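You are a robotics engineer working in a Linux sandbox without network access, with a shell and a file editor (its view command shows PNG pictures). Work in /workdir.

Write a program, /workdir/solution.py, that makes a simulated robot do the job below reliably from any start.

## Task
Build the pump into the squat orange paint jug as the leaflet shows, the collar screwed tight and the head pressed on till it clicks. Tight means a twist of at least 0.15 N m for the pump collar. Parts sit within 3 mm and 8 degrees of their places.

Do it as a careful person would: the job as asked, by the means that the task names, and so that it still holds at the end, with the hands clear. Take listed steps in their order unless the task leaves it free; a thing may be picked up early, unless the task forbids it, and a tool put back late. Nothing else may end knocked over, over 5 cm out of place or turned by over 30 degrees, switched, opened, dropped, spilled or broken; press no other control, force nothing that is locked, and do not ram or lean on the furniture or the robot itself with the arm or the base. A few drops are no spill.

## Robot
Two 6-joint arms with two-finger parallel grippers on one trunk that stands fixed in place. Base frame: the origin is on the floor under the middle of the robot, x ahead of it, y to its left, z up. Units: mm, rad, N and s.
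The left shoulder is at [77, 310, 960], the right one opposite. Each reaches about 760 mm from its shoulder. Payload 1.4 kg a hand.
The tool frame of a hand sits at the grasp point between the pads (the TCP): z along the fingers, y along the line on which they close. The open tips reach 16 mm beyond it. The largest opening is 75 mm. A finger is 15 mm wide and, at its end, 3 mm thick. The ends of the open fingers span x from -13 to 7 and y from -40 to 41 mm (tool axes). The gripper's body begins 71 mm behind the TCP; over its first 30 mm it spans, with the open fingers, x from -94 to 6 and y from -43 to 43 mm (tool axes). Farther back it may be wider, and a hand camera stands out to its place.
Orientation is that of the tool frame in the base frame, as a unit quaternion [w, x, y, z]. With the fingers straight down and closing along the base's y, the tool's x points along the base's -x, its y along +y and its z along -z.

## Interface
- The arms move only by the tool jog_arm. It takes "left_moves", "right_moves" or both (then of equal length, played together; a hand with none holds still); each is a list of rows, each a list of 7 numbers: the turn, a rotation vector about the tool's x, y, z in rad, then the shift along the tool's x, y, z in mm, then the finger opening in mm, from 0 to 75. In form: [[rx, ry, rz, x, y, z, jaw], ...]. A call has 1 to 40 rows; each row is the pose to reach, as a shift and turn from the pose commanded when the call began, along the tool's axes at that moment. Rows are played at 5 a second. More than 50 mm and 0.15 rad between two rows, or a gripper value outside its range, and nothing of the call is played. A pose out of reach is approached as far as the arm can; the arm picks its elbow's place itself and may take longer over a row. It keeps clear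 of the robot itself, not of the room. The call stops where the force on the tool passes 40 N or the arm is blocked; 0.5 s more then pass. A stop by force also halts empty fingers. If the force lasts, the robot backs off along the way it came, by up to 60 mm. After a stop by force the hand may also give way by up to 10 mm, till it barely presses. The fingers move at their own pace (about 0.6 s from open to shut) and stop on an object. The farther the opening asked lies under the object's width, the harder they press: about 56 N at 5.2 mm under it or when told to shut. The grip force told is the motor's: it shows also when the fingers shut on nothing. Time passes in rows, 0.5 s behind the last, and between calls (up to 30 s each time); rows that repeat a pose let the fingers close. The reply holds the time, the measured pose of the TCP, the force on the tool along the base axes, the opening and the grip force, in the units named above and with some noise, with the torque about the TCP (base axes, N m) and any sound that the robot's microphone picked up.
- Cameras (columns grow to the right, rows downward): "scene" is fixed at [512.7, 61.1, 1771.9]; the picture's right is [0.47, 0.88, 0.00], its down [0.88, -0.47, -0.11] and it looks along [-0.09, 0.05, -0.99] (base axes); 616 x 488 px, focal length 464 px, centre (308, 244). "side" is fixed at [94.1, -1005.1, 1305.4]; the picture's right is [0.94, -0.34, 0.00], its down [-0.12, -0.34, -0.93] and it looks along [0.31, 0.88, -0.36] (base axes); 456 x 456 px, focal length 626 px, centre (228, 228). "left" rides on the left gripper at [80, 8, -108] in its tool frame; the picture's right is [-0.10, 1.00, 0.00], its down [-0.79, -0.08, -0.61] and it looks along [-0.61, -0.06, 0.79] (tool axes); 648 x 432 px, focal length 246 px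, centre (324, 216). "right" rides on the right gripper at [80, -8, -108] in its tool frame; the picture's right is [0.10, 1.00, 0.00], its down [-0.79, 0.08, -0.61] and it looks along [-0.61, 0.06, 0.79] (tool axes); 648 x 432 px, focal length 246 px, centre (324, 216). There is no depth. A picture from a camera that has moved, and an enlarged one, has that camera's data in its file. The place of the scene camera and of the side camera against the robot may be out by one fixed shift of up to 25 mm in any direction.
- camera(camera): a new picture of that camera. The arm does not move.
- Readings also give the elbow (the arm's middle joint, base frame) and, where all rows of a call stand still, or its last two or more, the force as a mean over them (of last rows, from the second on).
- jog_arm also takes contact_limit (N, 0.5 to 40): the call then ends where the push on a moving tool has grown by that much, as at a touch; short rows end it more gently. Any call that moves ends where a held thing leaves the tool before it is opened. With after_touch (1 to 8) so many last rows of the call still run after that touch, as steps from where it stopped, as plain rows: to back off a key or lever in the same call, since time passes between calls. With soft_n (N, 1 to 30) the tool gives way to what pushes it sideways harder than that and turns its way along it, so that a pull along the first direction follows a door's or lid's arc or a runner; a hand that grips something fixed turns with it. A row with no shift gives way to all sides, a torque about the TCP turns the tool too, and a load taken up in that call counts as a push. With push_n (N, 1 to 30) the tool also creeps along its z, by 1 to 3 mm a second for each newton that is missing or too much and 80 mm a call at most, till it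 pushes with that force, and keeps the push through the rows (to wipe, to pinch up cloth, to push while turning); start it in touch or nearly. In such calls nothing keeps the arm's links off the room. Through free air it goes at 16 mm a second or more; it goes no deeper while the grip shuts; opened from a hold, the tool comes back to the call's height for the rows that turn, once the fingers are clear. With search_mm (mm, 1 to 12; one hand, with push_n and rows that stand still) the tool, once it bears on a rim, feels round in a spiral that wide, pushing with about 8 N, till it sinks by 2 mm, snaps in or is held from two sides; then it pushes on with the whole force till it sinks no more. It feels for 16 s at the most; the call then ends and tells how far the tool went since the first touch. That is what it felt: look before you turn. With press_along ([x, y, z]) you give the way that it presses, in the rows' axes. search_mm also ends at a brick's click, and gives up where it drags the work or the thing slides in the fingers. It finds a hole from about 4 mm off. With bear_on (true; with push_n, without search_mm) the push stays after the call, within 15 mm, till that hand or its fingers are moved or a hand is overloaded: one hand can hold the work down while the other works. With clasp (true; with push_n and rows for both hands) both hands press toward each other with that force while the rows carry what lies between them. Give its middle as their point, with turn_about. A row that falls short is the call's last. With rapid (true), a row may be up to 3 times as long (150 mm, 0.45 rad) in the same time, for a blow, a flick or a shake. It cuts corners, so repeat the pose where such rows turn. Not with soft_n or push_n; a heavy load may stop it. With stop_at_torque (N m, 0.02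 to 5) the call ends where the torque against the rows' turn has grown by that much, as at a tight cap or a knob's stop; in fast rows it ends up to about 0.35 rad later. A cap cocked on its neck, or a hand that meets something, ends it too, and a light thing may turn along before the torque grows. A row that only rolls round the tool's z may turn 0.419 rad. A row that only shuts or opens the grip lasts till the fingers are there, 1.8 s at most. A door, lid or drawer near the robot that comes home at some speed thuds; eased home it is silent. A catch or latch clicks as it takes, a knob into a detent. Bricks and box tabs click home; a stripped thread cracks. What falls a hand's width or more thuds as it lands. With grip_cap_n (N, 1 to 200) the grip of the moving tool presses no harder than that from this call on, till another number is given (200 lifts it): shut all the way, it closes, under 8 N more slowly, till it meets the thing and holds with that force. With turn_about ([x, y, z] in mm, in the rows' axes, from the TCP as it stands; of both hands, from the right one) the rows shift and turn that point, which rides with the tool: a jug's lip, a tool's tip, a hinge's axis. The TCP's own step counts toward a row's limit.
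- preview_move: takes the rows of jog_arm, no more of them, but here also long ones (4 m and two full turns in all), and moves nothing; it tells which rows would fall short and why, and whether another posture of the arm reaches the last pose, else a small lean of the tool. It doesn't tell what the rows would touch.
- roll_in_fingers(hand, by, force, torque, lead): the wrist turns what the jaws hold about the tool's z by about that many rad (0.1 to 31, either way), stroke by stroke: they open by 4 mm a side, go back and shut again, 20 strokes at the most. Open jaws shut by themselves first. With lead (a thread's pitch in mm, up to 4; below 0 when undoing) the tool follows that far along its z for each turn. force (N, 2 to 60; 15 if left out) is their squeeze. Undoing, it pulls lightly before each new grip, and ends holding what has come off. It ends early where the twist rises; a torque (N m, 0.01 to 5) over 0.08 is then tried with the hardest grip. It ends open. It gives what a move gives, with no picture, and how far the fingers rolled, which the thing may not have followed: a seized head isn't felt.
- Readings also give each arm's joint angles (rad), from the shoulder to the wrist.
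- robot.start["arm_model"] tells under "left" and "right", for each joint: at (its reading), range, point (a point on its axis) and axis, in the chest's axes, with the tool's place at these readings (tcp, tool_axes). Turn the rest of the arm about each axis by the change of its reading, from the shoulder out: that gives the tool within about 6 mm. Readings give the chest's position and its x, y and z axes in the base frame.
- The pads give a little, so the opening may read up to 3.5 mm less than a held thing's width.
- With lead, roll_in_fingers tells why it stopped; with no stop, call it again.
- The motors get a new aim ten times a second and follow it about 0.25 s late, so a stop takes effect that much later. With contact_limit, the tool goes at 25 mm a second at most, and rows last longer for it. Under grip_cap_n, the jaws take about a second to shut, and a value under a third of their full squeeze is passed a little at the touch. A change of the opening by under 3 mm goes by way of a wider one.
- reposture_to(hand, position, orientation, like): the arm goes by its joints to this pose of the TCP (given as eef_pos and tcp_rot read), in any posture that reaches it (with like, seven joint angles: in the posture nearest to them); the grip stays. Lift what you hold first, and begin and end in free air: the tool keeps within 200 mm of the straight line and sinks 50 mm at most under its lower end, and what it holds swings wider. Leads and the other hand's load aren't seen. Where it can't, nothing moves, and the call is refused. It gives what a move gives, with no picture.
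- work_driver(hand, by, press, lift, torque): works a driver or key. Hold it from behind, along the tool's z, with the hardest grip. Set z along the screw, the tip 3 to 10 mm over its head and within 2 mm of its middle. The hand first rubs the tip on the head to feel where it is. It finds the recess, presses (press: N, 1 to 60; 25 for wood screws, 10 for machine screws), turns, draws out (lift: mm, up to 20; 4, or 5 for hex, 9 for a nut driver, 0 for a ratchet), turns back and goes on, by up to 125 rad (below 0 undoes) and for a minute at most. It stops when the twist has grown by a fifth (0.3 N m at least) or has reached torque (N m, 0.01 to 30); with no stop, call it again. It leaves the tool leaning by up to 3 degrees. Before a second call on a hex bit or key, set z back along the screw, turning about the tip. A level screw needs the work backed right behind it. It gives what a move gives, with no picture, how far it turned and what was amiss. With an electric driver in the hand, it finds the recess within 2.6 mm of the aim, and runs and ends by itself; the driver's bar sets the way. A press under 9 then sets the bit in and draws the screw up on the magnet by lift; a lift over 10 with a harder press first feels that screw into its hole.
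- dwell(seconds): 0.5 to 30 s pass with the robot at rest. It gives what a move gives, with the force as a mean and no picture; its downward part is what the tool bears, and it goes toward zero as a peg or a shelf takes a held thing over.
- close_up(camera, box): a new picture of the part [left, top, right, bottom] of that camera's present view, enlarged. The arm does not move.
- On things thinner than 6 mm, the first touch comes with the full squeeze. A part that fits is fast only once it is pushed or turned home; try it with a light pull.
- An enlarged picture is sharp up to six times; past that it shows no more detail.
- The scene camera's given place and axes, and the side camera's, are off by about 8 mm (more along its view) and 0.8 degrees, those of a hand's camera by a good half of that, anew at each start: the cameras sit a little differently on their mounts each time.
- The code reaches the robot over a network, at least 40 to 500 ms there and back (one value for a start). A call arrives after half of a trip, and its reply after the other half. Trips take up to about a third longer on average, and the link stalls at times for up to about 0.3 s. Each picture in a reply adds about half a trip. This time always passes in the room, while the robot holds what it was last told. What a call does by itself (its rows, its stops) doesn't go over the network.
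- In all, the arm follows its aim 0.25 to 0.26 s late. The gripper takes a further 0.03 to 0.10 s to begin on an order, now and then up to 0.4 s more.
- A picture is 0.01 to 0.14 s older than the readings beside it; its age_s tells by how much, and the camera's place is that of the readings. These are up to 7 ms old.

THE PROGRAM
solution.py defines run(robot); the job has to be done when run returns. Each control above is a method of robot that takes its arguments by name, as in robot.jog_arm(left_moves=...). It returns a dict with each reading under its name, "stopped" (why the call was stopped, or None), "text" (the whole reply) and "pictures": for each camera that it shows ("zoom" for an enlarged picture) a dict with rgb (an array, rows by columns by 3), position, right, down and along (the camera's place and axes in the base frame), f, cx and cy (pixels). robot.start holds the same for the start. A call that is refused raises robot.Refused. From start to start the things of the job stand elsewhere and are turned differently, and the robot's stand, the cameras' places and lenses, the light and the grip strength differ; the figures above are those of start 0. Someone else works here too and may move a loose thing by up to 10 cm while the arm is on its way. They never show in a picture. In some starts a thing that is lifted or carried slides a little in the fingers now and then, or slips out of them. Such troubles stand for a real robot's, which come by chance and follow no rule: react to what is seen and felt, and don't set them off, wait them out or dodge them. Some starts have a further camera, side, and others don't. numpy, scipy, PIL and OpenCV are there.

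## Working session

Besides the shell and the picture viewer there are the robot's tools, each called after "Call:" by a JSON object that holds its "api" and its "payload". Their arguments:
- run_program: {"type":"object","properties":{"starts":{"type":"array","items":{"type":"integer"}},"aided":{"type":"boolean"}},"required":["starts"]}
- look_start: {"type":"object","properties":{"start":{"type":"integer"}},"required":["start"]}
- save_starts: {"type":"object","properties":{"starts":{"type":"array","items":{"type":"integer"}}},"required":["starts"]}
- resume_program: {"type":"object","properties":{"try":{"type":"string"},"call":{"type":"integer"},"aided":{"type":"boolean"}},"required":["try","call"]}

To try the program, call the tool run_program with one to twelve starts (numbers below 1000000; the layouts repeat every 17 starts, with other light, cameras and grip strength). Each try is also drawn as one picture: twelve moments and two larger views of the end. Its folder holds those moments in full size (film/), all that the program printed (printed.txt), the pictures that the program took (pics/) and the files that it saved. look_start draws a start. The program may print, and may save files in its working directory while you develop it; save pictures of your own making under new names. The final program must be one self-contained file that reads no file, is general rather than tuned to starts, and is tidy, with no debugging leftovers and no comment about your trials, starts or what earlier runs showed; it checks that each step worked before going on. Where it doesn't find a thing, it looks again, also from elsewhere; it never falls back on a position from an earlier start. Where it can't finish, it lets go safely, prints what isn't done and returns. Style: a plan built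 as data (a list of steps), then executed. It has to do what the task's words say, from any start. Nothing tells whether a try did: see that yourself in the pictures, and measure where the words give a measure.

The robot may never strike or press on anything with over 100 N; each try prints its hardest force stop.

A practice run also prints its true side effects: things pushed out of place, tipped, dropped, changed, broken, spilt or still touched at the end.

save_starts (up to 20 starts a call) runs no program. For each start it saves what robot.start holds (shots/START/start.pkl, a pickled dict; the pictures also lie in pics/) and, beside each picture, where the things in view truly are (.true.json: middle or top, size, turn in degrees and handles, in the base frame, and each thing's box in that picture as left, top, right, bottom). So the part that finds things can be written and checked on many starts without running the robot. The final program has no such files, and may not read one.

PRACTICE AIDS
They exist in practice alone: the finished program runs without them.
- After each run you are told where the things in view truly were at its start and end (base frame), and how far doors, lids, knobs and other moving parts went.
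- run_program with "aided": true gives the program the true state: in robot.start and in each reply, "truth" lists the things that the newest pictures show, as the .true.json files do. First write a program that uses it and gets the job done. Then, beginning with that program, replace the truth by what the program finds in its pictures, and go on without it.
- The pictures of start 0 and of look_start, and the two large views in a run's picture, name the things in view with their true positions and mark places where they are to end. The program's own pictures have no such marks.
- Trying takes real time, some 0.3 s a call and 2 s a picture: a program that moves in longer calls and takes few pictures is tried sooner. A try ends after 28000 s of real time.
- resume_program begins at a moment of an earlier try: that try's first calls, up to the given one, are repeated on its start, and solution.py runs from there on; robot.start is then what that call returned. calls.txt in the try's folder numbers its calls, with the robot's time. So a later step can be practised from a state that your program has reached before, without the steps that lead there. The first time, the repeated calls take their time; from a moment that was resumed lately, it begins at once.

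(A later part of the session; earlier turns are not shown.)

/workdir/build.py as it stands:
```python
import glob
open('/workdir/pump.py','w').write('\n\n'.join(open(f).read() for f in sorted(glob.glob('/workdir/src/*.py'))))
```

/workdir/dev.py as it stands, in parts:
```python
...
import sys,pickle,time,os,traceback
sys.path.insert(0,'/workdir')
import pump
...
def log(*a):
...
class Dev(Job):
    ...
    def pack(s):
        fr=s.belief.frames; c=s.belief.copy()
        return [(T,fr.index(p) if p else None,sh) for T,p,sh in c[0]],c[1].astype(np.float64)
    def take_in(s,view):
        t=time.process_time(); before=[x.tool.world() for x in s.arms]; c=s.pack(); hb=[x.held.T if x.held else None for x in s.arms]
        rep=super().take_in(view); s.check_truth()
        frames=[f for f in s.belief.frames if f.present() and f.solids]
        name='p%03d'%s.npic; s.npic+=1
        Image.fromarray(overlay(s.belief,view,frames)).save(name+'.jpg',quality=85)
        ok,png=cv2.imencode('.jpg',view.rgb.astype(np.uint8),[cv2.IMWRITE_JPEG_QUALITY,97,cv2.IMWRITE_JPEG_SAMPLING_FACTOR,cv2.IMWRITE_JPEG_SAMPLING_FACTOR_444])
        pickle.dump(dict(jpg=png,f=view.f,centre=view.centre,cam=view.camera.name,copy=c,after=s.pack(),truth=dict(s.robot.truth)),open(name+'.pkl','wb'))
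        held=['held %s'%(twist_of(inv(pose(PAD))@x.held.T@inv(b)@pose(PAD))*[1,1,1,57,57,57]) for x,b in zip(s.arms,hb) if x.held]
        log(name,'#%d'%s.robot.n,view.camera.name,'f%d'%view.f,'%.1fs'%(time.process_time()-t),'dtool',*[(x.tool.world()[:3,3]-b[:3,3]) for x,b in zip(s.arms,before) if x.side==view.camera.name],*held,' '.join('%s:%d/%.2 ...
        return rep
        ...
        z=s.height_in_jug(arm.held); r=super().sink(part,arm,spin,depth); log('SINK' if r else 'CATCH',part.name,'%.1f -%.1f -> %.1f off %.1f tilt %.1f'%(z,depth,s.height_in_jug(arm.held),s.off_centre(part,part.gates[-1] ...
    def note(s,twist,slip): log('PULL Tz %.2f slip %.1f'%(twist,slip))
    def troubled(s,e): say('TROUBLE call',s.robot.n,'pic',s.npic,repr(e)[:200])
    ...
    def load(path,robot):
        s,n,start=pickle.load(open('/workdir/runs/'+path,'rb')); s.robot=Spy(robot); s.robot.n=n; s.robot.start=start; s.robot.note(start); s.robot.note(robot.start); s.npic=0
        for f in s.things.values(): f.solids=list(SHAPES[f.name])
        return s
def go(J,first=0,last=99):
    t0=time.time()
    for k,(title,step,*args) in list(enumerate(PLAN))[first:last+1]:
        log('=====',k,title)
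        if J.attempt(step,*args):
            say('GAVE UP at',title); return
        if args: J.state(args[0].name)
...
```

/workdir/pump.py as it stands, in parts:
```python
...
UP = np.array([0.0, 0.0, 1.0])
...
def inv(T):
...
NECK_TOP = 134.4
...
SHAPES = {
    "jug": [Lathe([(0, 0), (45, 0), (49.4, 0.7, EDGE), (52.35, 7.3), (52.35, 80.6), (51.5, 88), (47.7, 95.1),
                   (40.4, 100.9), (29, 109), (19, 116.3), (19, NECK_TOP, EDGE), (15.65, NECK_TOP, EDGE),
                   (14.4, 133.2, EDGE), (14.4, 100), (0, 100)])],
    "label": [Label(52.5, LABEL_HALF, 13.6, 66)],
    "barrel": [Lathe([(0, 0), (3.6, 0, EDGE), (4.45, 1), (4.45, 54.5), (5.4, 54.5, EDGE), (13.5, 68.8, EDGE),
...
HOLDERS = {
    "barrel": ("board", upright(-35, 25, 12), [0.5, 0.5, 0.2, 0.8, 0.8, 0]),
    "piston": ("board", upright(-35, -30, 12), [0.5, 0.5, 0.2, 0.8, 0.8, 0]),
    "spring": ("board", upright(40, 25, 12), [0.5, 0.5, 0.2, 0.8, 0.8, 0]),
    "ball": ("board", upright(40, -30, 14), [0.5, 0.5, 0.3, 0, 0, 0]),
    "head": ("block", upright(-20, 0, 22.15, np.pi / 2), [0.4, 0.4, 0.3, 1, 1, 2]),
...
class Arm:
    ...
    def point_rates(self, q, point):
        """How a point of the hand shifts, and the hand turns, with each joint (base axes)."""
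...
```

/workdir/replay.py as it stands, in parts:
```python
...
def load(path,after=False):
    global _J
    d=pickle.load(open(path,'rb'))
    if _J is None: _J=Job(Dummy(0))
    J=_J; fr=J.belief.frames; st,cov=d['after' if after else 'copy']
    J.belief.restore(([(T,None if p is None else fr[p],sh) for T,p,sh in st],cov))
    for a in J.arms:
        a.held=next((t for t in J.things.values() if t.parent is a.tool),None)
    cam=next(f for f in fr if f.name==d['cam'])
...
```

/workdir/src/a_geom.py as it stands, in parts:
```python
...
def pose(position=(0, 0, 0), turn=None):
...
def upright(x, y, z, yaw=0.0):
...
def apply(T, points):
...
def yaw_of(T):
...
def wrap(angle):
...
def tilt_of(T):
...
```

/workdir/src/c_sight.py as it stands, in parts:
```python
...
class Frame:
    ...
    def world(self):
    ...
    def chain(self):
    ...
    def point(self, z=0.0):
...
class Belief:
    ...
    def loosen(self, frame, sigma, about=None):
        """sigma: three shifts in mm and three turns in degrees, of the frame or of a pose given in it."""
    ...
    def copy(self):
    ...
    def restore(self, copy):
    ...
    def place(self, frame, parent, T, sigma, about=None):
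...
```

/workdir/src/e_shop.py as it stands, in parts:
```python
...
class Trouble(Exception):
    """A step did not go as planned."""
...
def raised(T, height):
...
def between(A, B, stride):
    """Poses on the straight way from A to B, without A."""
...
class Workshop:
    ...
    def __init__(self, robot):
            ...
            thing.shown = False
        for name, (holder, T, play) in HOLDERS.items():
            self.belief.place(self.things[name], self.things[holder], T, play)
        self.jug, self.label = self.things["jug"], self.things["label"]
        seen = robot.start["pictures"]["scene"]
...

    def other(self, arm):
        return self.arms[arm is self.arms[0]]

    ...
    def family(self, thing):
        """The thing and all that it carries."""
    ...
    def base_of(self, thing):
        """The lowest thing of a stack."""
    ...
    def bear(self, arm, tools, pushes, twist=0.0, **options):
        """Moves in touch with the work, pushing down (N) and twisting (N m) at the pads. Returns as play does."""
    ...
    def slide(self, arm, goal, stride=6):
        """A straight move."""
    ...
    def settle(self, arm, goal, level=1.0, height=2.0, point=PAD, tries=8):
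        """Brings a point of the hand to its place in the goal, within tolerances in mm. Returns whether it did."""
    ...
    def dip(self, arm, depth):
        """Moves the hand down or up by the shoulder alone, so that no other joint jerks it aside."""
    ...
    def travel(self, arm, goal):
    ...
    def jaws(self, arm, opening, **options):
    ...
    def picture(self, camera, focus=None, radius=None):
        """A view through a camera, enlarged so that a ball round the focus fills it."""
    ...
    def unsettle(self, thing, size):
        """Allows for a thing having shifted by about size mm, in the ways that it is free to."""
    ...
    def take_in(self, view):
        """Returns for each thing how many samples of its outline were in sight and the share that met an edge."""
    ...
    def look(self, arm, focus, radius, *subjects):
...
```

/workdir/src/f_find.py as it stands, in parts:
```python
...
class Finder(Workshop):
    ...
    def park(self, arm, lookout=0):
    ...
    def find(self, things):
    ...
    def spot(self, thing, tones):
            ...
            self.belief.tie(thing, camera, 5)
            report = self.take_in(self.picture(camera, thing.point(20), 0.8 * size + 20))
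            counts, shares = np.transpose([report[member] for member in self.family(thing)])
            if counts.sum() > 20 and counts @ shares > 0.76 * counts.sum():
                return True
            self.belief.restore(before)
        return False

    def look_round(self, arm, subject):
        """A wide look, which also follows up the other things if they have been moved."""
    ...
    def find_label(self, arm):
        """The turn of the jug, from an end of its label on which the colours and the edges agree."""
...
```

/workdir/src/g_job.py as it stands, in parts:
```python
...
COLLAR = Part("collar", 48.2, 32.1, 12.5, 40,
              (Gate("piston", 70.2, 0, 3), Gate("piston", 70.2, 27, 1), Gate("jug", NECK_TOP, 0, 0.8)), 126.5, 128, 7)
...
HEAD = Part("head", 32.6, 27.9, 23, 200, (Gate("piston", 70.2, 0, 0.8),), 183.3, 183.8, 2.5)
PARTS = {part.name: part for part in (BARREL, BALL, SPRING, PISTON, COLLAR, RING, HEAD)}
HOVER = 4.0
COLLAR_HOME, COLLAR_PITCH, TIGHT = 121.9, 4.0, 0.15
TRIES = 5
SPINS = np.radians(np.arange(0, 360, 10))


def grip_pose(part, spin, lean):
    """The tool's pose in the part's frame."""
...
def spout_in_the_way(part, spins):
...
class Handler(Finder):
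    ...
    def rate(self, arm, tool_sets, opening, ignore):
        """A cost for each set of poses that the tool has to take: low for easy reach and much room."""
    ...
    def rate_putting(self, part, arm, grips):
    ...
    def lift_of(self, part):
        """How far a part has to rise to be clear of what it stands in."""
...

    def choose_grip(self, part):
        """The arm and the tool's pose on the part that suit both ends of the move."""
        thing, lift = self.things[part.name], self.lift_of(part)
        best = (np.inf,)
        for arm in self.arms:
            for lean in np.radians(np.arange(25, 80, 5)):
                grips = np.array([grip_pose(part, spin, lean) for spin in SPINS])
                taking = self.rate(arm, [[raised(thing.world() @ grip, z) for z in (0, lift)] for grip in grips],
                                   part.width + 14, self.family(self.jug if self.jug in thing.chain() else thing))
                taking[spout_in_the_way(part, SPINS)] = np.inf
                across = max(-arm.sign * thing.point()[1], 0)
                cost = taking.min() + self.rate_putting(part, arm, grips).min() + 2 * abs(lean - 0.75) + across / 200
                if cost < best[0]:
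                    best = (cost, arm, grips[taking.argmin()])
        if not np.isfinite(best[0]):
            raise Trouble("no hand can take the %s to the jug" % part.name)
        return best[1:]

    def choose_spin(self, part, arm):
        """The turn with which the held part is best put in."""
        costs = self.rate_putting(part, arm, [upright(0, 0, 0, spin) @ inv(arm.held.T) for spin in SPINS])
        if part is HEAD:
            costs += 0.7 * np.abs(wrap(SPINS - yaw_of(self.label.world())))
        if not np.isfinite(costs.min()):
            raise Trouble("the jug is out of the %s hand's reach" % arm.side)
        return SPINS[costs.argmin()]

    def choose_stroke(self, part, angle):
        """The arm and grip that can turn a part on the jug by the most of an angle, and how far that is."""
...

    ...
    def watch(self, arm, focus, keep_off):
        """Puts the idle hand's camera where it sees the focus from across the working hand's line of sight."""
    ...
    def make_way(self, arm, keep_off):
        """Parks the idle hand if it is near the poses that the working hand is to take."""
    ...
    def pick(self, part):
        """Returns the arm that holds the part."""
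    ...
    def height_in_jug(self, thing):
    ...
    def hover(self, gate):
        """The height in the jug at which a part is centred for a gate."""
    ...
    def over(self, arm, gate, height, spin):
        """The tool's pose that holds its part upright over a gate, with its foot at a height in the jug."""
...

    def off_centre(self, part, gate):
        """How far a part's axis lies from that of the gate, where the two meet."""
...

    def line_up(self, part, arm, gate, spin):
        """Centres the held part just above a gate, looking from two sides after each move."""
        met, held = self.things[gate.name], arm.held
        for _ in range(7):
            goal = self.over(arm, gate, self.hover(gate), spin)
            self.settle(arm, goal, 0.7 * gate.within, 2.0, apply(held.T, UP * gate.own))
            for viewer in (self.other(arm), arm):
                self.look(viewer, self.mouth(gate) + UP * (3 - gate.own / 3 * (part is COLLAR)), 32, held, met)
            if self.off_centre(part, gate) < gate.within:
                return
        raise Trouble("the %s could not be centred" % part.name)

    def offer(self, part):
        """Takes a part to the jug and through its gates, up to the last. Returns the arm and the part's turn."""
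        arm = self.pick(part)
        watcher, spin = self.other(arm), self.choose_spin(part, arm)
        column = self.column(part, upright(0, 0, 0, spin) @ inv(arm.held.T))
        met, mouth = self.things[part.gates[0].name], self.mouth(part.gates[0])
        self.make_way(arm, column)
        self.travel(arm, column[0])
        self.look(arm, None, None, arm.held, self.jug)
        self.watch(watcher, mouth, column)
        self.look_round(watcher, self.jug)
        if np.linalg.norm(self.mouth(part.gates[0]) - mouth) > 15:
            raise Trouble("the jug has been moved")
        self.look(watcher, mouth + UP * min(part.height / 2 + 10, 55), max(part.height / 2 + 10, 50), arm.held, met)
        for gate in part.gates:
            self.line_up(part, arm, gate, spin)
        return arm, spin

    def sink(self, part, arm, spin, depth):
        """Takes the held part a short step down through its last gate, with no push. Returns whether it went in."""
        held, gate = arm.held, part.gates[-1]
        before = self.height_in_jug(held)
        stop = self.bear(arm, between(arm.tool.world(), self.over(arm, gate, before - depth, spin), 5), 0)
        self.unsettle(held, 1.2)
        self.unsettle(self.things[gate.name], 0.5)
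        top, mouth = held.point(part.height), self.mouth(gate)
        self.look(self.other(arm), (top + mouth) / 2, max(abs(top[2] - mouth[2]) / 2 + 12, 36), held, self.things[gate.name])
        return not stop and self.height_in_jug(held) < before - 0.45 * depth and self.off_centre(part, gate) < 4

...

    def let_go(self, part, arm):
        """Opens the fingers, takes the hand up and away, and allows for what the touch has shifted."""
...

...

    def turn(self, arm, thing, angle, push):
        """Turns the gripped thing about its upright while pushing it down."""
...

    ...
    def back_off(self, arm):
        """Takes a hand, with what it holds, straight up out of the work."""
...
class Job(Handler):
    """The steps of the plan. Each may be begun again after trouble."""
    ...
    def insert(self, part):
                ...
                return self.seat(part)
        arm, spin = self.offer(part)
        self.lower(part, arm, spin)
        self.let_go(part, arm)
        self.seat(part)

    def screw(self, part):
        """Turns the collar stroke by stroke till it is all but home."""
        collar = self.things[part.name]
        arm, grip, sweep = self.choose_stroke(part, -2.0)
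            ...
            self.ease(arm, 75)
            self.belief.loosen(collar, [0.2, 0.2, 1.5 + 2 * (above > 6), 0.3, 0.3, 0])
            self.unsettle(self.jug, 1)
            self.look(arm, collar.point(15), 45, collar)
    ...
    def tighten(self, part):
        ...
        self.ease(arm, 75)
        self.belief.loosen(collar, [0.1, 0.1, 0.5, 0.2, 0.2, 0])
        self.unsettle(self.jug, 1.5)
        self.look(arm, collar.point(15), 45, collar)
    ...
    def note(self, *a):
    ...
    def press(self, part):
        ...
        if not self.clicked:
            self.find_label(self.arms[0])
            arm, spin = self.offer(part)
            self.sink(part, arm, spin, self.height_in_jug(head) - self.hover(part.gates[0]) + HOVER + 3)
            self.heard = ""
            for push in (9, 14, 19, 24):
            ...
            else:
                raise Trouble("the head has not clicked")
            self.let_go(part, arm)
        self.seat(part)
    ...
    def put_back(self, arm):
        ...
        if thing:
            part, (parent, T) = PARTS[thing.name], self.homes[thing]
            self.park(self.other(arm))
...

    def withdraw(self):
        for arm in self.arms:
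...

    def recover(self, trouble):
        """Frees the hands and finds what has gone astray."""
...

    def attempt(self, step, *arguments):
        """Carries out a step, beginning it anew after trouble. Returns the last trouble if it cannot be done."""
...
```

```bash
cd /workdir && cat > ed.py <<'E'
def sub(path,old,new):
    path='/workdir/src/'+path if '/' not in path and not path.startswith(('dev','replay')) else path
    s=open(path).read()
    assert s.count(old)==1,(path,old[:60],s.count(old))
    open(path,'w').write(s.replace(old,new))
def cut(path,start,end,new):
    path='/workdir/src/'+path if '/' not in path and not path.startswith(('dev','replay')) else path
    s=open(path).read()
    assert s.count(start)==1,(path,start,s.count(start))
    i=s.index(start); j=s.index(end,i+1)
    open(path,'w').write(s[:i]+new+s[j:])
E
python3 - <<'E'
import sys; sys.path.insert(0,'/workdir')
from ed import *
G='g_job.py'
cut(G,'    def choose_grip(self, part):','    def choose_stroke(','''    def choose_grip(self, part):
        """The arm and the tool's pose on the part that suit both ends of the move, even if the part tips in the fingers."""
        thing, lift = self.things[part.name], self.lift_of(part)
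        best = (np.inf,)
        for arm in self.arms:
            grip_sets = [np.array([grip_pose(part, spin, lean) for spin in SPINS]) for lean in LEANS]
            putting = np.array([self.rate_putting(part, arm, grips).min() for grips in grip_sets])
            for k in np.flatnonzero(np.isfinite(putting)):
                taking = self.rate(arm, [[raised(thing.world() @ grip, z) for z in (0, lift)] for grip in grip_sets[k]],
                                   part.width + 14, self.family(self.jug if self.jug in thing.chain() else thing))
                taking[spout_in_the_way(part, SPINS)] = np.inf
                tipped = np.pad(putting, 3, constant_values=np.inf)[k:k + 7].clip(0, 7).mean()
                across = max(-arm.sign * thing.point()[1], 0)
                cost = taking.min() + (putting[k] + tipped) / 2 + 2 * abs(LEANS[k] - 0.75) + across / 200
                if cost < best[0]:
                    best = (cost, arm, grip_sets[k][taking.argmin()])
        if not np.isfinite(best[0]):
            raise Trouble("no hand can take the %s to the jug" % part.name)
        return best[1:]

    def choose_spin(self, part, arm):
        """The turn with which the held part is best put in, or None if it cannot be held upright over the jug."""
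        spins = SPINS + yaw_of(self.label.world()) * (part is HEAD)
        costs = self.rate_putting(part, arm, [upright(0, 0, 0, spin) @ inv(arm.held.T) for spin in spins])
        costs += 0.7 * np.abs(wrap(SPINS)) * (part is HEAD)
        return spins[costs.argmin()] if np.isfinite(costs.min()) else None

''')
sub(G,'''SPINS = np.radians(np.arange(0, 360, 10))
''','''SPINS = np.radians(np.arange(0, 360, 10))
LEANS = np.radians(np.arange(20, 86, 5))
''')
cut(G,'    def off_centre(self','    def let_go(','''    def line_up(self, part, arm, gate, spin):
        """Puts the held part where a dip will take it into the middle of a gate, looking from two sides after each move."""
        met, held = self.things[gate.name], arm.held
        for _ in range(8):
            tip = apply(held.T, UP * gate.own)
            way = arm.point_rates(arm.q, tip)[:3, 1]
            slant = way / way[2] - UP
            goal = pose(slant * (HOVER + 1)) @ self.over(arm, gate, self.hover(gate), spin)
            self.settle(arm, goal, 0.7 * gate.within, 2.0, tip)
            for viewer in (self.other(arm), arm):
                self.look(viewer, self.mouth(gate) + UP * (3 - gate.own / 3 * (part is COLLAR)), 32, held, met)
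            off = held.point(gate.own) - self.mouth(gate)
            if np.linalg.norm((off - slant * (off[2] + 1))[:2]) < gate.within:
                return
        raise Trouble("the %s could not be centred" % part.name)

    def offer(self, part):
        """Takes a part to the jug, with the other hand watching. Returns the arm and the part's turn."""
        arm = self.pick(part)
        watcher, spin = self.other(arm), self.choose_spin(part, arm)
        if spin is None:
            self.put_back(arm)
            raise Trouble("the %s has tipped in the fingers" % part.name)
        column = self.column(part, upright(0, 0, 0, spin) @ inv(arm.held.T))
        met, mouth = self.things[part.gates[0].name], self.mouth(part.gates[0])
        self.make_way(arm, column)
        self.travel(arm, column[0])
        self.look(arm, None, None, arm.held, self.jug)
        self.watch(watcher, mouth, column)
        self.look_round(watcher, self.jug)
        if np.linalg.norm(self.mouth(part.gates[0]) - mouth) > 15:
            raise Trouble("the jug has been moved")
        self.look(watcher, mouth + UP * min(part.height / 2 + 10, 55), max(part.height / 2 + 10, 50), arm.held, met)
        return arm, spin

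    def lift_off(self, arm, gate, height):
        """Takes a part off an edge on which it has caught, and allows for what the touch has shifted."""
        self.dip(arm, -height)
        self.unsettle(arm.held, 1.2)
        self.unsettle(self.things[gate.name], 1.5)

    def enter(self, part, arm, gate, spin):
        """Dips the held part into a gate with no push. Where it catches, it is lifted and centred anew."""
        for catches in range(5):
            self.line_up(part, arm, gate, spin)
            level = self.hover(gate) - HOVER
            for _ in range(2):
                self.dip(arm, self.height_in_jug(arm.held) - max(level - 7, part.release))
                if self.height_in_jug(arm.held) < max(level - 2.5, part.release + 3.5):
                    return
            if catches and self.height_in_jug(arm.held) < part.seat + (part.slack or 0):
                return
            self.lift_off(arm, gate, HOVER + 3)
        raise Trouble("the %s keeps catching on the %s" % (part.name, gate.name))

    def lower(self, part, arm, spin):
        """Lowers the held part from its last gate to where it is let go, in short steps and with no push."""
        gate, held, catches = part.gates[-1], arm.held, 0
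        while (height := self.height_in_jug(held)) > part.release + 3.5:
            depth = min(height - part.release, 14)
            self.bear(arm, between(arm.tool.world(), self.over(arm, gate, height - depth, spin), 5), 0)
            if self.height_in_jug(held) > height - 0.45 * depth:
                if depth < 9:
                    return
                catches += 1
                if catches > 3:
                    raise Trouble("the %s sticks on its way down" % part.name)
                self.lift_off(arm, gate, 6)
                top, mouth = held.point(part.height), self.mouth(gate)
                self.look(self.other(arm), (top + mouth) / 2, abs(top[2] - mouth[2]) / 2 + 25, held, self.things[gate.name])

    def put_back(self, arm):
        """Sets what a hand holds down where it was taken from."""
        thing, watcher = arm.held, self.other(arm)
        part, (parent, T, rest) = PARTS[thing.name], self.homes[thing]
        lift = self.lift_of(part)

        def over_home(height):
            return raised(parent.world() @ T @ inv(thing.T), height)

        column = [over_home(lift), over_home(0)]
        self.make_way(arm, column)
        self.travel(arm, column[0])
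        self.look(arm, None, None, thing)
        self.watch(watcher, thing.point(), column)
        self.look(watcher, None, None, thing)
        for _ in range(3):
            for viewer in (watcher, arm):
                self.look(viewer, thing.point(), 50, thing)
            self.settle(arm, over_home(lift - 22), 0.7, 2.0, thing.T[:3, 3])
        self.dip(arm, 12)
        self.bear(arm, between(arm.tool.world(), over_home(0), 5), 0)
        self.release(part, arm)
        self.belief.place(thing, parent, T, *rest[1:])

''')
cut(G,'    def let_go(self','    def turn(self','''    def release(self, part, arm):
        """Opens the fingers and takes the hand up off a part."""
        thing, arm.held = arm.held, None
        self.belief.place(thing, self.table, inv(self.table.world()) @ thing.world(), [0] * 6)
        self.jaws(arm, part.width + 14)
        self.slide(arm, raised(arm.tool.world(), part.height - part.grip + 30))

    def let_go(self, part, arm):
        """Lets go of a part in the jug and allows for what the touch has shifted."""
        thing = self.things[part.name]
        T = inv(self.jug.world()) @ thing.world()
        arm.held = None
        self.belief.place(thing, self.jug, T, [1, 1, 2, 1, 1, 3 * (part is HEAD)])
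        self.jaws(arm, part.width + 14)
        self.slide(arm, raised(arm.tool.world(), part.height - part.grip + 30))
        for member in self.family(self.jug):
            self.unsettle(member, 0.5 if member is self.jug else 1.5)

    def suppose(self, part, height, doubt):
        """Takes a part to be in the jug at a height, give or take a doubt in mm."""
        thing, neck = self.things[part.name], pose(UP * (NECK_TOP - height))
        T = upright(0, 0, height, yaw_of(inv(self.jug.world()) @ thing.world()))
        self.belief.place(thing, self.jug, T, [0.6, 0.6, 0.2, 0.5, 0.5, 3 * (part is HEAD)], neck)
        self.belief.loosen(thing, doubt * np.array([0, 0, 1, 0.4, 0.4, 0]), neck)

    def seat(self, part):
        """Checks that a part which was let go has come to rest in its place."""
        thing = self.things[part.name]
        focus = thing.point(part.grip)
        viewers = sorted(self.arms, key=lambda arm: -np.linalg.norm(arm.tool.point() - focus))
        if part.slack is None:
            before = self.belief.copy()
            count, share = self.look(viewers[0], focus, 40).get(thing, (0, 0))
            if count >= 14 and share > 0.72:
                raise Trouble("the %s is stuck in the barrel's mouth" % part.name)
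            self.belief.restore(before)
            self.suppose(part, part.seat, 0)
            thing.shown = False
            return
        self.suppose(part, part.seat, 1 + part.slack / 2)
        for viewer in viewers:
            self.look(viewer, thing.point(part.height - 15), 48, thing)
        if abs(self.height_in_jug(thing) - part.seat) > part.slack:
            raise Trouble("the %s rests %.1f mm off its seat" % (part.name, self.height_in_jug(thing) - part.seat))

''')
E
grep -n "def release" -A8 src/g_job.py | head -3
```

```text
328:    def release(self, part, arm):
329-        """Opens the fingers and takes the hand up off a part."""
330-        thing, arm.held = arm.held, None
```

```bash
cd /workdir && python3 - <<'E'
import sys; sys.path.insert(0,'/workdir')
from ed import *
G='g_job.py'
cut(G,'    def release(self','    def suppose(','''    def let_go(self, part, arm, parent):
        """Opens the fingers, takes the hand up and away, and allows for what the touch has shifted."""
        thing = self.things[part.name]
        arm.held = None
        self.belief.place(thing, parent, inv(parent.world()) @ thing.world(), [1, 1, 2, 1, 1, 3 * (part is HEAD)])
        self.jaws(arm, part.width + 14)
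        self.slide(arm, raised(arm.tool.world(), part.height - part.grip + 30))
        for member in self.family(self.base_of(thing)):
            self.unsettle(member, 0.5 if member.parent is self.table else 1.5)

''')
sub(G,'''        self.release(part, arm)
        self.belief.place(thing, parent, T, *rest[1:])
''','''        self.let_go(part, arm, parent)
''')
sub(G,'part, (parent, T, rest) = PARTS','part, (parent, T) = PARTS')
sub(G,'''        thing, watcher = arm.held, self.other(arm)
        part, (parent''','''        thing, watcher = arm.held, self.other(arm)
        if thing is None:
            return
        part, (parent''')
cut(G,'''        arm, spin = self.offer(part)
        self.lower(''','    def screw(','''        arm, spin = self.offer(part)
        for gate in part.gates:
            self.enter(part, arm, gate, spin)
        self.lower(part, arm, spin)
        self.let_go(part, arm, self.jug)
        self.seat(part)

''')
sub(G,'''            self.belief.loosen(collar, [0.2, 0.2, 1.5 + 2 * (above > 6), 0.3, 0.3, 0])
''','''            self.suppose(part, COLLAR_HOME + above, 1.5 + 2 * (above > 6))
''')
sub(G,'''        self.belief.loosen(collar, [0.1, 0.1, 0.5, 0.2, 0.2, 0])
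''','''        self.suppose(part, COLLAR_HOME, 1)
''')
sub(G,'''            self.find_label(self.arms[0])
            arm, spin = self.offer(part)
            self.sink(part, arm, spin, self.height_in_jug(head) - self.hover(part.gates[0]) + HOVER + 3)
''','''            arm, spin = self.offer(part)
            self.line_up(part, arm, part.gates[0], spin)
            self.dip(arm, self.height_in_jug(head) - self.hover(part.gates[0]) + HOVER + 4)
''')
sub(G,'''                raise Trouble("the head has not clicked")
            self.let_go(part, arm)''','''                raise Trouble("the head has not clicked")
            self.let_go(part, arm, self.jug)''')
sub(G,'''            self.let_go(part, arm)
            self.seat(part)
        raise Trouble("the spout''','''            self.let_go(part, arm, self.jug)
            self.seat(part)
        raise Trouble("the spout''')
s=open('src/g_job.py').read(); i=s.rindex('    def put_back(self'); j=s.index('    def withdraw('); open('src/g_job.py','w').write(s[:i]+s[j:])
cut(G,'    def recover(self','    def attempt(','''    def retrieve(self, part):
        """Looks for a part in the jug, on its holder and on the table."""
        thing = self.things[part.name]
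        over_jug = np.hypot(*(thing.point() - self.jug.point())[:2]) < 8
        if over_jug and part.slack is None:
            return self.suppose(part, part.seat, 0)
        for arm in self.arms:
            self.park(arm)
        before = self.belief.copy()
        for arm in self.arms:
            for in_jug in (True, False):
                if in_jug and over_jug:
                    self.suppose(part, part.seat + 6 * (part is HEAD), 5)
                elif not in_jug and part.name in HOLDERS:
                    self.shelve(part.name)
                    self.unsettle(thing, 4)
                else:
                    continue
                if self.confirm(thing, arm.camera, thing.point(part.grip - 10), 50):
                    return
                self.belief.restore(before)
        self.find([thing])

    def recover(self, trouble):
        """Frees the hands and finds what has gone astray."""
        self.missing += [thing for thing in getattr(trouble, "things", ()) if thing not in self.missing]
        for arm in self.arms:
            self.back_off(arm)
        for thing in list(self.missing):
            base = self.base_of(thing)
            if not thing.shown and thing.name in PARTS:
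                self.retrieve(PARTS[thing.name])
            elif base.parent is self.table:
                self.find([base])
            self.missing.remove(thing)

''')
S='e_shop.py'
sub(S,'''        for name, (holder, T, play) in HOLDERS.items():
            self.belief.place(self.things[name], self.things[holder], T, play)
''','''        for name in HOLDERS:
            self.shelve(name)
''')
sub(S,'''    def other(self, arm):''','''    def shelve(self, name):
        holder, T, play = HOLDERS[name]
        self.belief.place(self.things[name], self.things[holder], T, play)

    def other(self, arm):''')
F='f_find.py'
sub(F,'''            report = self.take_in(self.picture(camera, thing.point(20), 0.8 * size + 20))
            counts, shares = np.transpose([report[member] for member in self.family(thing)])
            if counts.sum() > 20 and counts @ shares > 0.76 * counts.sum():
                return True
            self.belief.restore(before)
        return False
''','''            if self.confirm(thing, camera, thing.point(20), 0.8 * size + 20):
                return True
            self.belief.restore(before)
        return False

    def confirm(self, thing, camera, focus, radius):
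        """Whether a close look finds a thing, with all that it carries, about where it is believed to be."""
        report = self.take_in(self.picture(camera, focus, radius))
        counts, shares = np.transpose([report[member] for member in self.family(thing)])
        return counts.sum() > 20 and counts @ shares > 0.76 * counts.sum()
''')
# dev
sub('dev.py',"for T,p,sh in c[0]]","for T,p,sh,_ in c[0]]")
sub('dev.py',"dict(jpg=png,","dict(rests=[f.rest for f in s.belief.frames],jpg=png,")
sub('replay.py',"[(T,None if p is None else fr[p],sh) for T,p,sh in st]","[(T,None if p is None else fr[p],sh,r or (T,np.array([.6,.6,.2,.5,.5,0]),None)) for (T,p,sh),r in zip(st,d.get('rests',[None]*len(st)))]")
cut('dev.py','    def sink(s','    def note(s,twist','''    def dip(s,arm,depth):
        p=arm.held.point(); q=arm.q; z=s.height_in_jug(arm.held); super().dip(arm,depth)
        log('  #%d DIP'%s.robot.n,arm.held.name,'%.1f -%.1f -> %.1f'%(z,depth,s.height_in_jug(arm.held)),'moved',arm.held.point()-p,'dq',(arm.q-q)*1e3,'F',arm.force)
    def lift_off(s,arm,gate,h):
        log('CATCH',arm.held.name,gate.name,gate.own,'%.1f'%s.height_in_jug(arm.held)); super().lift_off(arm,gate,h)
    def line_up(s,part,arm,gate,spin):
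        n=s.npic; super().line_up(part,arm,gate,spin); log('LINED',part.name,gate.own,'pics',s.npic-n,'off',(arm.held.point(gate.own)-s.mouth(gate)).round(2),'tilt %.1f'%np.degrees(tilt_of(arm.held.world())))
''')
sub('dev.py',"        for f in s.things.values(): f.solids=list(SHAPES[f.name])\n","""        for f in s.things.values(): f.solids=list(SHAPES[f.name])
        if not hasattr(s,'missing'):
            s.missing=[]
            for f in s.belief.frames: f.rest=(f.T,np.array([.6,.6,.2,.5,.5,0]),None)
            for n,p in PARTS.items():
                f=s.things[n]
                if f.parent is s.jug: f.rest=(upright(0,0,p.seat if n!='collar' else f.T[2,3],yaw_of(f.T)),f.rest[1],pose(UP*(NECK_TOP-p.seat)))
""")
E
python3 build.py && cat > t27.py <<'E'
import sys; sys.path.insert(0,'/workdir')
from dev import *
import glob
class R:
    Refused=Exception; start={}
for r in sorted(glob.glob('runs/032*'))[:12]:
    J=Dev.load(r[5:]+'/state_0.pkl',R()); out=[]
    t=time.time()
    for p in PARTS.values():
        arm,grip=Job.choose_grip(J,p); out.append('%s %s%d'%(p.name[:4],arm.side[0],np.degrees(np.arccos(-grip[2,2]))+.5))
    print(r[-4:],J.jug.point()[:2],' '.join(out),'%.0fs'%(time.time()-t), '| old',' '.join(l.split()[2][0]+l.split()[4] for l in open(r+'/dev.log') if l.startswith('GRIP'))[:40],flush=True)
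E
cd /workdir && python3 t27.py; rm -f dev.log
```

```text
1020 [607.7 -74.3] barr l70 ball r50 spri r55 pist r55 coll r45 ring r50 head r55 20s | old l70 r55
1021 [614.4 -36.9] barr l70 ball r50 spri r55 pist l65 coll r50 ring r50 head r55 21s | old l65 r50 r50 l60
1022 [604.8 -61.5] barr l70 ball r50 spri r55 pist l70 coll r45 ring r45 head r55 21s | old l65 r45 r45 l60 r45 r45 r45
1023 [607.4 -16.1] barr l70 ball l50 spri l55 pist l65 coll r50 ring r50 head r60 20s | old l60 l50 l50 l55 r50 r50 r55
1024 [590.5 -67.2] barr l70 ball r50 spri r50 pist l70 coll r45 ring r45 head r50 21s | old l65 r45 l55 l60 r45 r45 r45
1025 [547.  -95.2] barr r50 ball r45 spri r45 pist r45 coll r45 ring r40 head r45 23s | old l60 r45 r45 l55 r45 r40 r45
1026 [602.9 -37.4] barr l70 ball r50 spri r55 pist l65 coll r50 ring r45 head r55 21s | old l65 r45 l55 l55 r50 r50 r50
1027 [563.1 -32.8] barr l65 ball r50 spri l55 pist l60 coll r45 ring r45 head r50 22s | old l55 l45 l50 l50 r45 r45 r45
1028 [541.1 -84.8] barr l70 ball r45 spri r45 pist l60 coll r40 ring r40 head r45 23s | old l60 l45 l50 l50 r40 r40 r40
1029 [555.8 -41.3] barr l65 ball r45 spri l55 pist l60 coll r45 ring r45 head r45 24s | old l55 l45 l45 l50 r45 r45 r45 r45
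1034 [550.8 -63.7] barr l65 ball r45 spri r45 pist l60 coll r40 ring r45 head r45 22s | old l60 l45 l45 l50 r45 r45 r45
1036 [555.9 -58.8] barr l70 ball r45 spri r45 pist l60 coll r40 ring r45 head r45 24s | old l60 l50 l50 l55 r40 r45 r45
```

```bash
cd /workdir
cat > summ.py <<'E'
import sys,glob,re
for r in sorted(glob.glob('/workdir/runs/%s*'%sys.argv[1])):
    try: L=open(r+'/dev.log').read().splitlines()
    except: continue
    c=[l.split()[1][:4]+':'+l.split()[-1] for l in L if l.startswith('CATCH')]
    t=[l[8:110] for l in L if l.startswith(('TROUBLE','GAVE'))]
    lined=[int(l.split()[4]) for l in L if l.startswith('LINED')]
    print(r.split('/')[-1],L[-1][:50],'| maxpics',max(lined or [0]),'| catches',' '.join(c))
    for x in t: print('     ',x)
E
```

```text
(no output)
```

Call:
{"api": "run_program", "payload": {"starts": [1020,1021,1023,1024,1026,1027]}}

```text
start 1020: the program ran to its end; ended at 904 s after 388 calls; force stops 0; side effects: none; picture: runs/033_start1020/film.png
truly, at the start (base frame, mm): squat paint jug middle [612.0, -81.0, 807.0], turned -88.0 degrees; pump barrel middle [500.0, 181.0, 820.0], turned -96.0 degrees; valve ball middle [437.0, 112.0, 761.0], turned 174.0 degrees; pump spring middle [492.0, 106.0, 769.0], turned 174.0 degrees; pump piston middle [445.0, 187.0, 787.0], turned 174.0 degrees; dose ring middle [508.0, -175.0, 746.0], turned -169.0 degrees; pump collar middle [442.0, -209.0, 756.0], turned -73.0 degrees; pump head middle [530.0, -267.0, 776.0], turned -4.0 degrees; peg block middle [531.0, -261.0, 758.0], turned -94.0 degrees; drying board middle [471.0, 149.0, 787.0], turned -96.0 degrees
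truly, at the end (base frame, mm): squat paint jug middle [612.0, -77.0, 807.0], turned -98.0 degrees; pump barrel middle [613.0, -77.0, 820.0], turned -122.0 degrees; valve ball middle [613.0, -77.0, 821.0], turned 116.0 degrees; pump spring middle [613.0, -78.0, 848.0], turned 137.0 degrees; pump piston middle [613.0, -77.0, 900.0], turned 140.0 degrees; dose ring middle [613.0, -78.0, 900.0], turned -159.0 degrees; pump collar middle [612.0, -77.0, 877.0], turned 96.0 degrees; pump head middle [586.0, -75.0, 936.0], turned -96.0 degrees; peg block middle [531.0, -261.0, 758.0], turned -95.0 degrees; drying board middle [471.0, 150.0, 787.0], turned -95.0 degrees
finished: calls 388 t 903.6 real 1793

start 1021: the program ran to its end; ended at 871 s after 398 calls; force stops 0; side effects: none; picture: runs/033_start1021/film.png
truly, at the start (base frame, mm): squat paint jug middle [604.0, -36.0, 807.0], turned -94.0 degrees; pump barrel middle [486.0, 133.0, 820.0], turned -99.0 degrees; valve ball middle [420.0, 68.0, 761.0], turned 171.0 degrees; pump spring middle [474.0, 59.0, 769.0], turned 171.0 degrees; pump piston middle [432.0, 142.0, 787.0], turned 171.0 degrees; dose ring middle [491.0, -247.0, 746.0], turned -158.0 degrees; pump collar middle [521.0, -177.0, 756.0], turned -89.0 degrees; pump head middle [612.0, -182.0, 776.0], turned 9.0 degrees; drying board middle [456.0, 103.0, 787.0], turned -99.0 degrees; peg block middle [611.0, -176.0, 758.0], turned -81.0 degrees
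truly, at the end (base frame, mm): squat paint jug middle [604.0, -29.0, 807.0], turned -112.0 degrees; pump barrel middle [605.0, -29.0, 820.0], turned -127.0 degrees; valve ball middle [605.0, -29.0, 821.0], turned 170.0 degrees; pump spring middle [606.0, -29.0, 848.0], turned 137.0 degrees; pump piston middle [604.0, -29.0, 900.0], turned 47.0 degrees; dose ring middle [604.0, -29.0, 900.0], turned -138.0 degrees; pump collar middle [604.0, -29.0, 877.0], turned 98.0 degrees; pump head middle [579.0, -20.0, 936.0], turned -110.0 degrees; drying board middle [455.0, 103.0, 787.0], turned -99.0 degrees
TROUBLE call 136 pic 59 Lost('it has lost the collar')
finished: calls 398 t 871.2 real 1761

start 1023: the program ran to its end; ended at 801 s after 364 calls; force stops 0; side effects: none; picture: runs/033_start1023/film.png
truly, at the start (base frame, mm): squat paint jug middle [601.0, -25.0, 807.0], turned -86.0 degrees; pump barrel middle [474.0, 198.0, 820.0], turned -105.0 degrees; valve ball middle [401.0, 139.0, 761.0], turned 165.0 degrees; pump spring middle [455.0, 125.0, 769.0], turned 165.0 degrees; pump piston middle [421.0, 212.0, 787.0], turned 165.0 degrees; dose ring middle [479.0, -302.0, 746.0], turned -172.0 degrees; pump collar middle [488.0, -181.0, 756.0], turned -82.0 degrees; pump head middle [609.0, -184.0, 776.0], turned 18.0 degrees; drying board middle [441.0, 170.0, 787.0], turned -105.0 degrees; peg block middle [607.0, -178.0, 758.0], turned -72.0 degrees
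truly, at the end (base frame, mm): squat paint jug middle [603.0, -19.0, 807.0], turned -96.0 degrees; pump barrel middle [603.0, -20.0, 820.0], turned -150.0 degrees; valve ball middle [603.0, -20.0, 821.0], turned 131.0 degrees; pump spring middle [602.0, -20.0, 848.0], turned 137.0 degrees; pump piston middle [603.0, -19.0, 900.0], turned 132.0 degrees; dose ring middle [602.0, -19.0, 900.0], turned -145.0 degrees; pump collar middle [603.0, -19.0, 877.0], turned 87.0 degrees; pump head middle [576.0, -19.0, 935.0], turned -90.0 degrees; drying board middle [440.0, 171.0, 787.0], turned -104.0 degrees
finished: calls 364 t 801.4 real 1632

start 1024: the program ran to its end; ended at 912 s after 401 calls; force stops 0; side effects: none; picture: runs/033_start1024/film.png
truly, at the start (base frame, mm): squat paint jug middle [595.0, -62.0, 807.0], turned -150.0 degrees; pump barrel middle [581.0, 141.0, 820.0], turned -127.0 degrees; valve ball middle [492.0, 114.0, 761.0], turned 143.0 degrees; pump spring middle [536.0, 81.0, 769.0], turned 143.0 degrees; pump piston middle [538.0, 174.0, 787.0], turned 143.0 degrees; dose ring middle [301.0, -88.0, 746.0], turned 142.0 degrees; pump collar middle [372.0, -30.0, 756.0], turned -159.0 degrees; pump head middle [405.0, -137.0, 776.0], turned -28.0 degrees; peg block middle [408.0, -131.0, 758.0], turned -118.0 degrees; drying board middle [540.0, 128.0, 787.0], turned -127.0 degrees
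truly, at the end (base frame, mm): squat paint jug middle [593.0, -58.0, 807.0], turned -161.0 degrees; pump barrel middle [593.0, -58.0, 820.0], turned -148.0 degrees; valve ball middle [593.0, -58.0, 821.0], turned 120.0 degrees; pump spring middle [593.0, -59.0, 848.0], turned 108.0 degrees; pump piston middle [593.0, -58.0, 900.0], turned 21.0 degrees; dose ring middle [593.0, -58.0, 900.0], turned 74.0 degrees; pump collar middle [593.0, -58.0, 877.0], turned -20.0 degrees; pump head middle [583.0, -34.0, 936.0], turned -157.0 degrees; peg block middle [408.0, -131.0, 758.0], turned -118.0 degrees; drying board middle [539.0, 129.0, 787.0], turned -126.0 degrees
TROUBLE call 113 pic 53 Trouble("the spring is stuck in the barrel's mouth")
TROUBLE call 125 pic 59 Trouble('the fingers closed to 26.2 mm on the spring')
finished: calls 401 t 911.6 real 1842

start 1026: the program ran to its end; ended at 795 s after 358 calls; force stops 0; side effects: none; picture: runs/033_start1026/film.png
truly, at the start (base frame, mm): squat paint jug middle [599.0, -41.0, 807.0], turned -85.0 degrees; pump barrel middle [482.0, 173.0, 820.0], turned -93.0 degrees; valve ball middle [423.0, 101.0, 761.0], turned 177.0 degrees; pump spring middle [478.0, 98.0, 769.0], turned 177.0 degrees; pump piston middle [427.0, 176.0, 787.0], turned 177.0 degrees; dose ring middle [394.0, -185.0, 746.0], turned -156.0 degrees; pump collar middle [465.0, -59.0, 756.0], turned -100.0 degrees; pump head middle [577.0, -189.0, 776.0], turned -2.0 degrees; peg block middle [577.0, -182.0, 758.0], turned -92.0 degrees; drying board middle [455.0, 139.0, 787.0], turned -93.0 degrees
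truly, at the end (base frame, mm): squat paint jug middle [600.0, -38.0, 807.0], turned -98.0 degrees; pump barrel middle [600.0, -38.0, 820.0], turned -119.0 degrees; valve ball middle [600.0, -38.0, 821.0], turned 147.0 degrees; pump spring middle [600.0, -39.0, 848.0], turned 135.0 degrees; pump piston middle [600.0, -38.0, 900.0], turned 151.0 degrees; dose ring middle [600.0, -38.0, 900.0], turned -108.0 degrees; pump collar middle [600.0, -38.0, 877.0], turned 56.0 degrees; pump head middle [573.0, -35.0, 936.0], turned -95.0 degrees; drying board middle [456.0, 140.0, 787.0], turned -93.0 degrees; peg block middle [575.0, -182.0, 758.0], turned -91.0 degrees
finished: calls 358 t 794.7 real 1599

start 1027: the program ran to its end; ended at 794 s after 356 calls; force stops 0; side effects: none; picture: runs/033_start1027/film.png
truly, at the start (base frame, mm): squat paint jug middle [556.0, -31.0, 807.0], turned -69.0 degrees; pump barrel middle [542.0, 193.0, 820.0], turned -74.0 degrees; valve ball middle [509.0, 106.0, 761.0], turned -164.0 degrees; pump spring middle [562.0, 121.0, 769.0], turned -164.0 degrees; pump piston middle [489.0, 178.0, 787.0], turned -164.0 degrees; dose ring middle [455.0, -281.0, 746.0], turned -176.0 degrees; pump collar middle [476.0, -218.0, 756.0], turned -109.0 degrees; pump head middle [569.0, -271.0, 776.0], turned 5.0 degrees; peg block middle [569.0, -264.0, 758.0], turned -85.0 degrees
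truly, at the end (base frame, mm): squat paint jug middle [555.0, -27.0, 807.0], turned -81.0 degrees; pump barrel middle [555.0, -27.0, 820.0], turned -104.0 degrees; valve ball middle [555.0, -27.0, 821.0], turned 76.0 degrees; pump spring middle [555.0, -27.0, 848.0], turned 131.0 degrees; pump piston middle [555.0, -27.0, 900.0], turned 139.0 degrees; dose ring middle [555.0, -27.0, 900.0], turned -148.0 degrees; pump collar middle [555.0, -27.0, 877.0], turned 68.0 degrees; pump head middle [528.0, -32.0, 936.0], turned -80.0 degrees; peg block middle [568.0, -264.0, 758.0], turned -85.0 degrees; drying board middle [526.0, 153.0, 787.0], turned -74.0 degrees
TROUBLE call 65 pic 33 Lost('it has lost the ball')
finished: calls 356 t 794.1 real 1614
```

```bash
cd /workdir; python3 summ.py 033; grep -h DIP runs/033*/dev.log | grep -v " --" | awk '{print}' | cut -c1-150 | head -24; grep -h "LINED" runs/033*/dev.log | awk '{print $2,$3,$5}' | sort | awk '{k=$1" "$2; s[k]=s[k]" "$3} END{for(k in s) print k":"s[k]}' | sort
```

```text
033_start1020 finished: calls 388 t 903.6 real 1793 | maxpics 6 | catches coll:133.3 ring:193.5
033_start1021 finished: calls 398 t 871.2 real 1761 | maxpics 14 | catches coll:132.8
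      call 136 pic 59 Lost('it has lost the collar')
033_start1023 finished: calls 364 t 801.4 real 1632 | maxpics 6 | catches 
033_start1024 finished: calls 401 t 911.6 real 1842 | maxpics 6 | catches coll:133.1
      call 113 pic 53 Trouble("the spring is stuck in the barrel's mouth")
      call 125 pic 59 Trouble('the fingers closed to 26.2 mm on the spring')
033_start1026 finished: calls 358 t 794.7 real 1599 | maxpics 8 | catches 
033_start1027 finished: calls 356 t 794.1 real 1614 | maxpics 6 | catches 
      call 65 pic 33 Lost('it has lost the ball')
  #30 DIP barrel 135.2 -7.8 -> 128.5 moved [-1.4 -0.3 -6.7] dq [ 1.6 10.3  0.3  0.   1.1  1.7] F [-0.9  0.1  0.9]
  #37 DIP barrel 85.8 -10.4 -> 77.7 moved [-1.9 -0.2 -8.1] dq [  2.4   9.9   8.7 -10.5   0.8  -0.7] F [0.3 0.2 0.9]
  #46 DIP barrel 74.3 -9.9 -> 65.6 moved [-1.5  1.  -8.7] dq [-0.8 13.4  1.4 -2.5 -2.8 -0. ] F [-1.  -0.4  1.3]
  #83 DIP ball 151.6 -2.6 -> 147.0 moved [-1.7 -1.  -4.6] dq [ 0.5  2.2  9.9 -4.3  3.1 -0. ] F [-1.8 -0.2  0.6]
  #110 DIP spring 153.5 -11.3 -> 144.2 moved [-0.5  0.1 -9.3] dq [ 0.3 17.3 -0.2 -3.4 -0.6 -0.3] F [0.6 0.3 0.9]
  #145 DIP piston 154.8 -12.3 -> 141.0 moved [ -1.    1.  -13.8] dq [-1.3 21.6 -0.3 -0.2 -3.4  0.2] F [-6.2  3.7 -0.3]
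  #175 DIP collar 198.9 -10.4 -> 189.2 moved [-1.7 -0.4 -9.6] dq [ 0.9 10.9  9.4 -3.6  1.2  0.1] F [-1.  -0.2  0.1]
  #183 DIP collar 171.1 -9.6 -> 163.4 moved [-1.3  0.  -7.7] dq [-0.2 10.8  4.6 -2.9 -3.9 -1.6] F [-3.2 -0.3  0.1]
  #193 DIP collar 139.5 -12.1 -> 133.3 moved [-0.6 -0.2 -6.2] dq [  0.7   8.3   8.5 -12.1   2.5   2.2] F [-2.9 -1.5  0.3]
  #194 DIP collar 133.3 -5.9 -> 133.3 moved [1.2 1.2 0. ] dq [ 0.7  3.1 -2.4 -5.4 -1.4 -1.3] F [ 0.  -0.2  1.9]
  #202 DIP collar 138.3 -10.9 -> 132.8 moved [-0.5 -1.  -5.4] dq [-1.2  7.9  4.  -4.6 -0.1 -0.2] F [-3.7 -0.9  0.7]
  #203 DIP collar 132.8 -5.4 -> 132.9 moved [ 0.2 -0.1  0.1] dq [-0.3 -0.   0.2 -1.  -0.4 -0.6] F [-2.6 -0.9  1.4]
  #310 DIP ring 198.1 -9.7 -> 193.6 moved [ 1.1  0.2 -4.5] dq [-0.9 10.7 -2.6 -3.7 -1.3  0.3] F [-4.2 -1.2  0.6]
  #311 DIP ring 193.6 -5.2 -> 193.5 moved [ 1.3  0.4 -0.1] dq [-1.1  3.7 -4.  -2.7 -3.2 -2.3] F [-4.6 -1.4  1.8]
  #318 DIP ring 197.5 -9.1 -> 188.9 moved [ 0.5  0.2 -8.5] dq [ 0.3 18.6 -6.   1.4  1.  -0.7] F [-1.9 -1.7  0.4]
  #356 DIP head 200.6 -9.0 -> 193.8 moved [-0.6  0.2 -6.7] dq [ 1.   9.4  5.  -4.1  1.9  2.1] F [-1.6 -0.3  0.7]
  #32 DIP barrel 139.3 -11.9 -> 128.0 moved [ -2.5  -0.3 -11.3] dq [ 3.1 14.6  6.8 -4.9  2.2  0.1] F [-1.4  0.2  0.9]
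  #36 DIP barrel 88.0 -12.6 -> 76.6 moved [ -2.8   1.3 -11.4] dq [ 0.4 16.   3.9 -1.8 -0.7 -0.5] F [-1.3  0.1  1. ]
  #41 DIP barrel 74.9 -10.5 -> 62.5 moved [ -3.7   1.2 -12.4] dq [ 2.3 18.3  1.1  2.1  1.4 -1.7] F [-2.8  2.4  0.1]
  #72 DIP ball 152.1 -3.1 -> 148.4 moved [-0.7 -0.3 -3.7] dq [-0.5  5.   2.1 -0.6 -2.  -1.6] F [-5.4 -2.8 -1.5]
  #99 DIP spring 154.1 -11.6 -> 143.8 moved [ -2.1   0.2 -10.3] dq [ 1.4 16.6 -0.7  3.9 -0.5  0.2] F [-0.9  0.   0.8]
  #128 DIP piston 154.6 -12.3 -> 144.4 moved [ -1.    1.1 -10.2] dq [-1.  16.  -1.4  3.3 -2.  -1.1] F [-2.5  0.1  0.2]
  #166 DIP collar 198.1 -9.6 -> 191.5 moved [-0.2 -0.5 -6.6] dq [ 0.2  9.   4.7 -4.2  2.6 -0.4] F [-1.2 -0.1 -0.5]
  #177 DIP collar 173.7 -12.2 -> 163.2 moved [ -1.1   0.  -10.4] dq [ 0.8 16.   3.7 -3.7  0.6  1.8] F [-1.9 -1.7  0.5]
ball 0: 2 2 2 4 6 6
barrel 0: 2 2 2 2 2 2
barrel 52: 2 2 2 2 4 4
barrel 63: 2 2 4 4 4 6
collar 0: 14 2 2 2 2 2 2 2 2 4 4 4 4 4 6
collar 27: 2 2 2 4 4 4
head 0: 2 4 4 4 6 8
piston 0: 2 2 2 4 4 6
ring 0: 2 2 2 4 4 6 6
spring 0: 2 2 2 2 4 6
```

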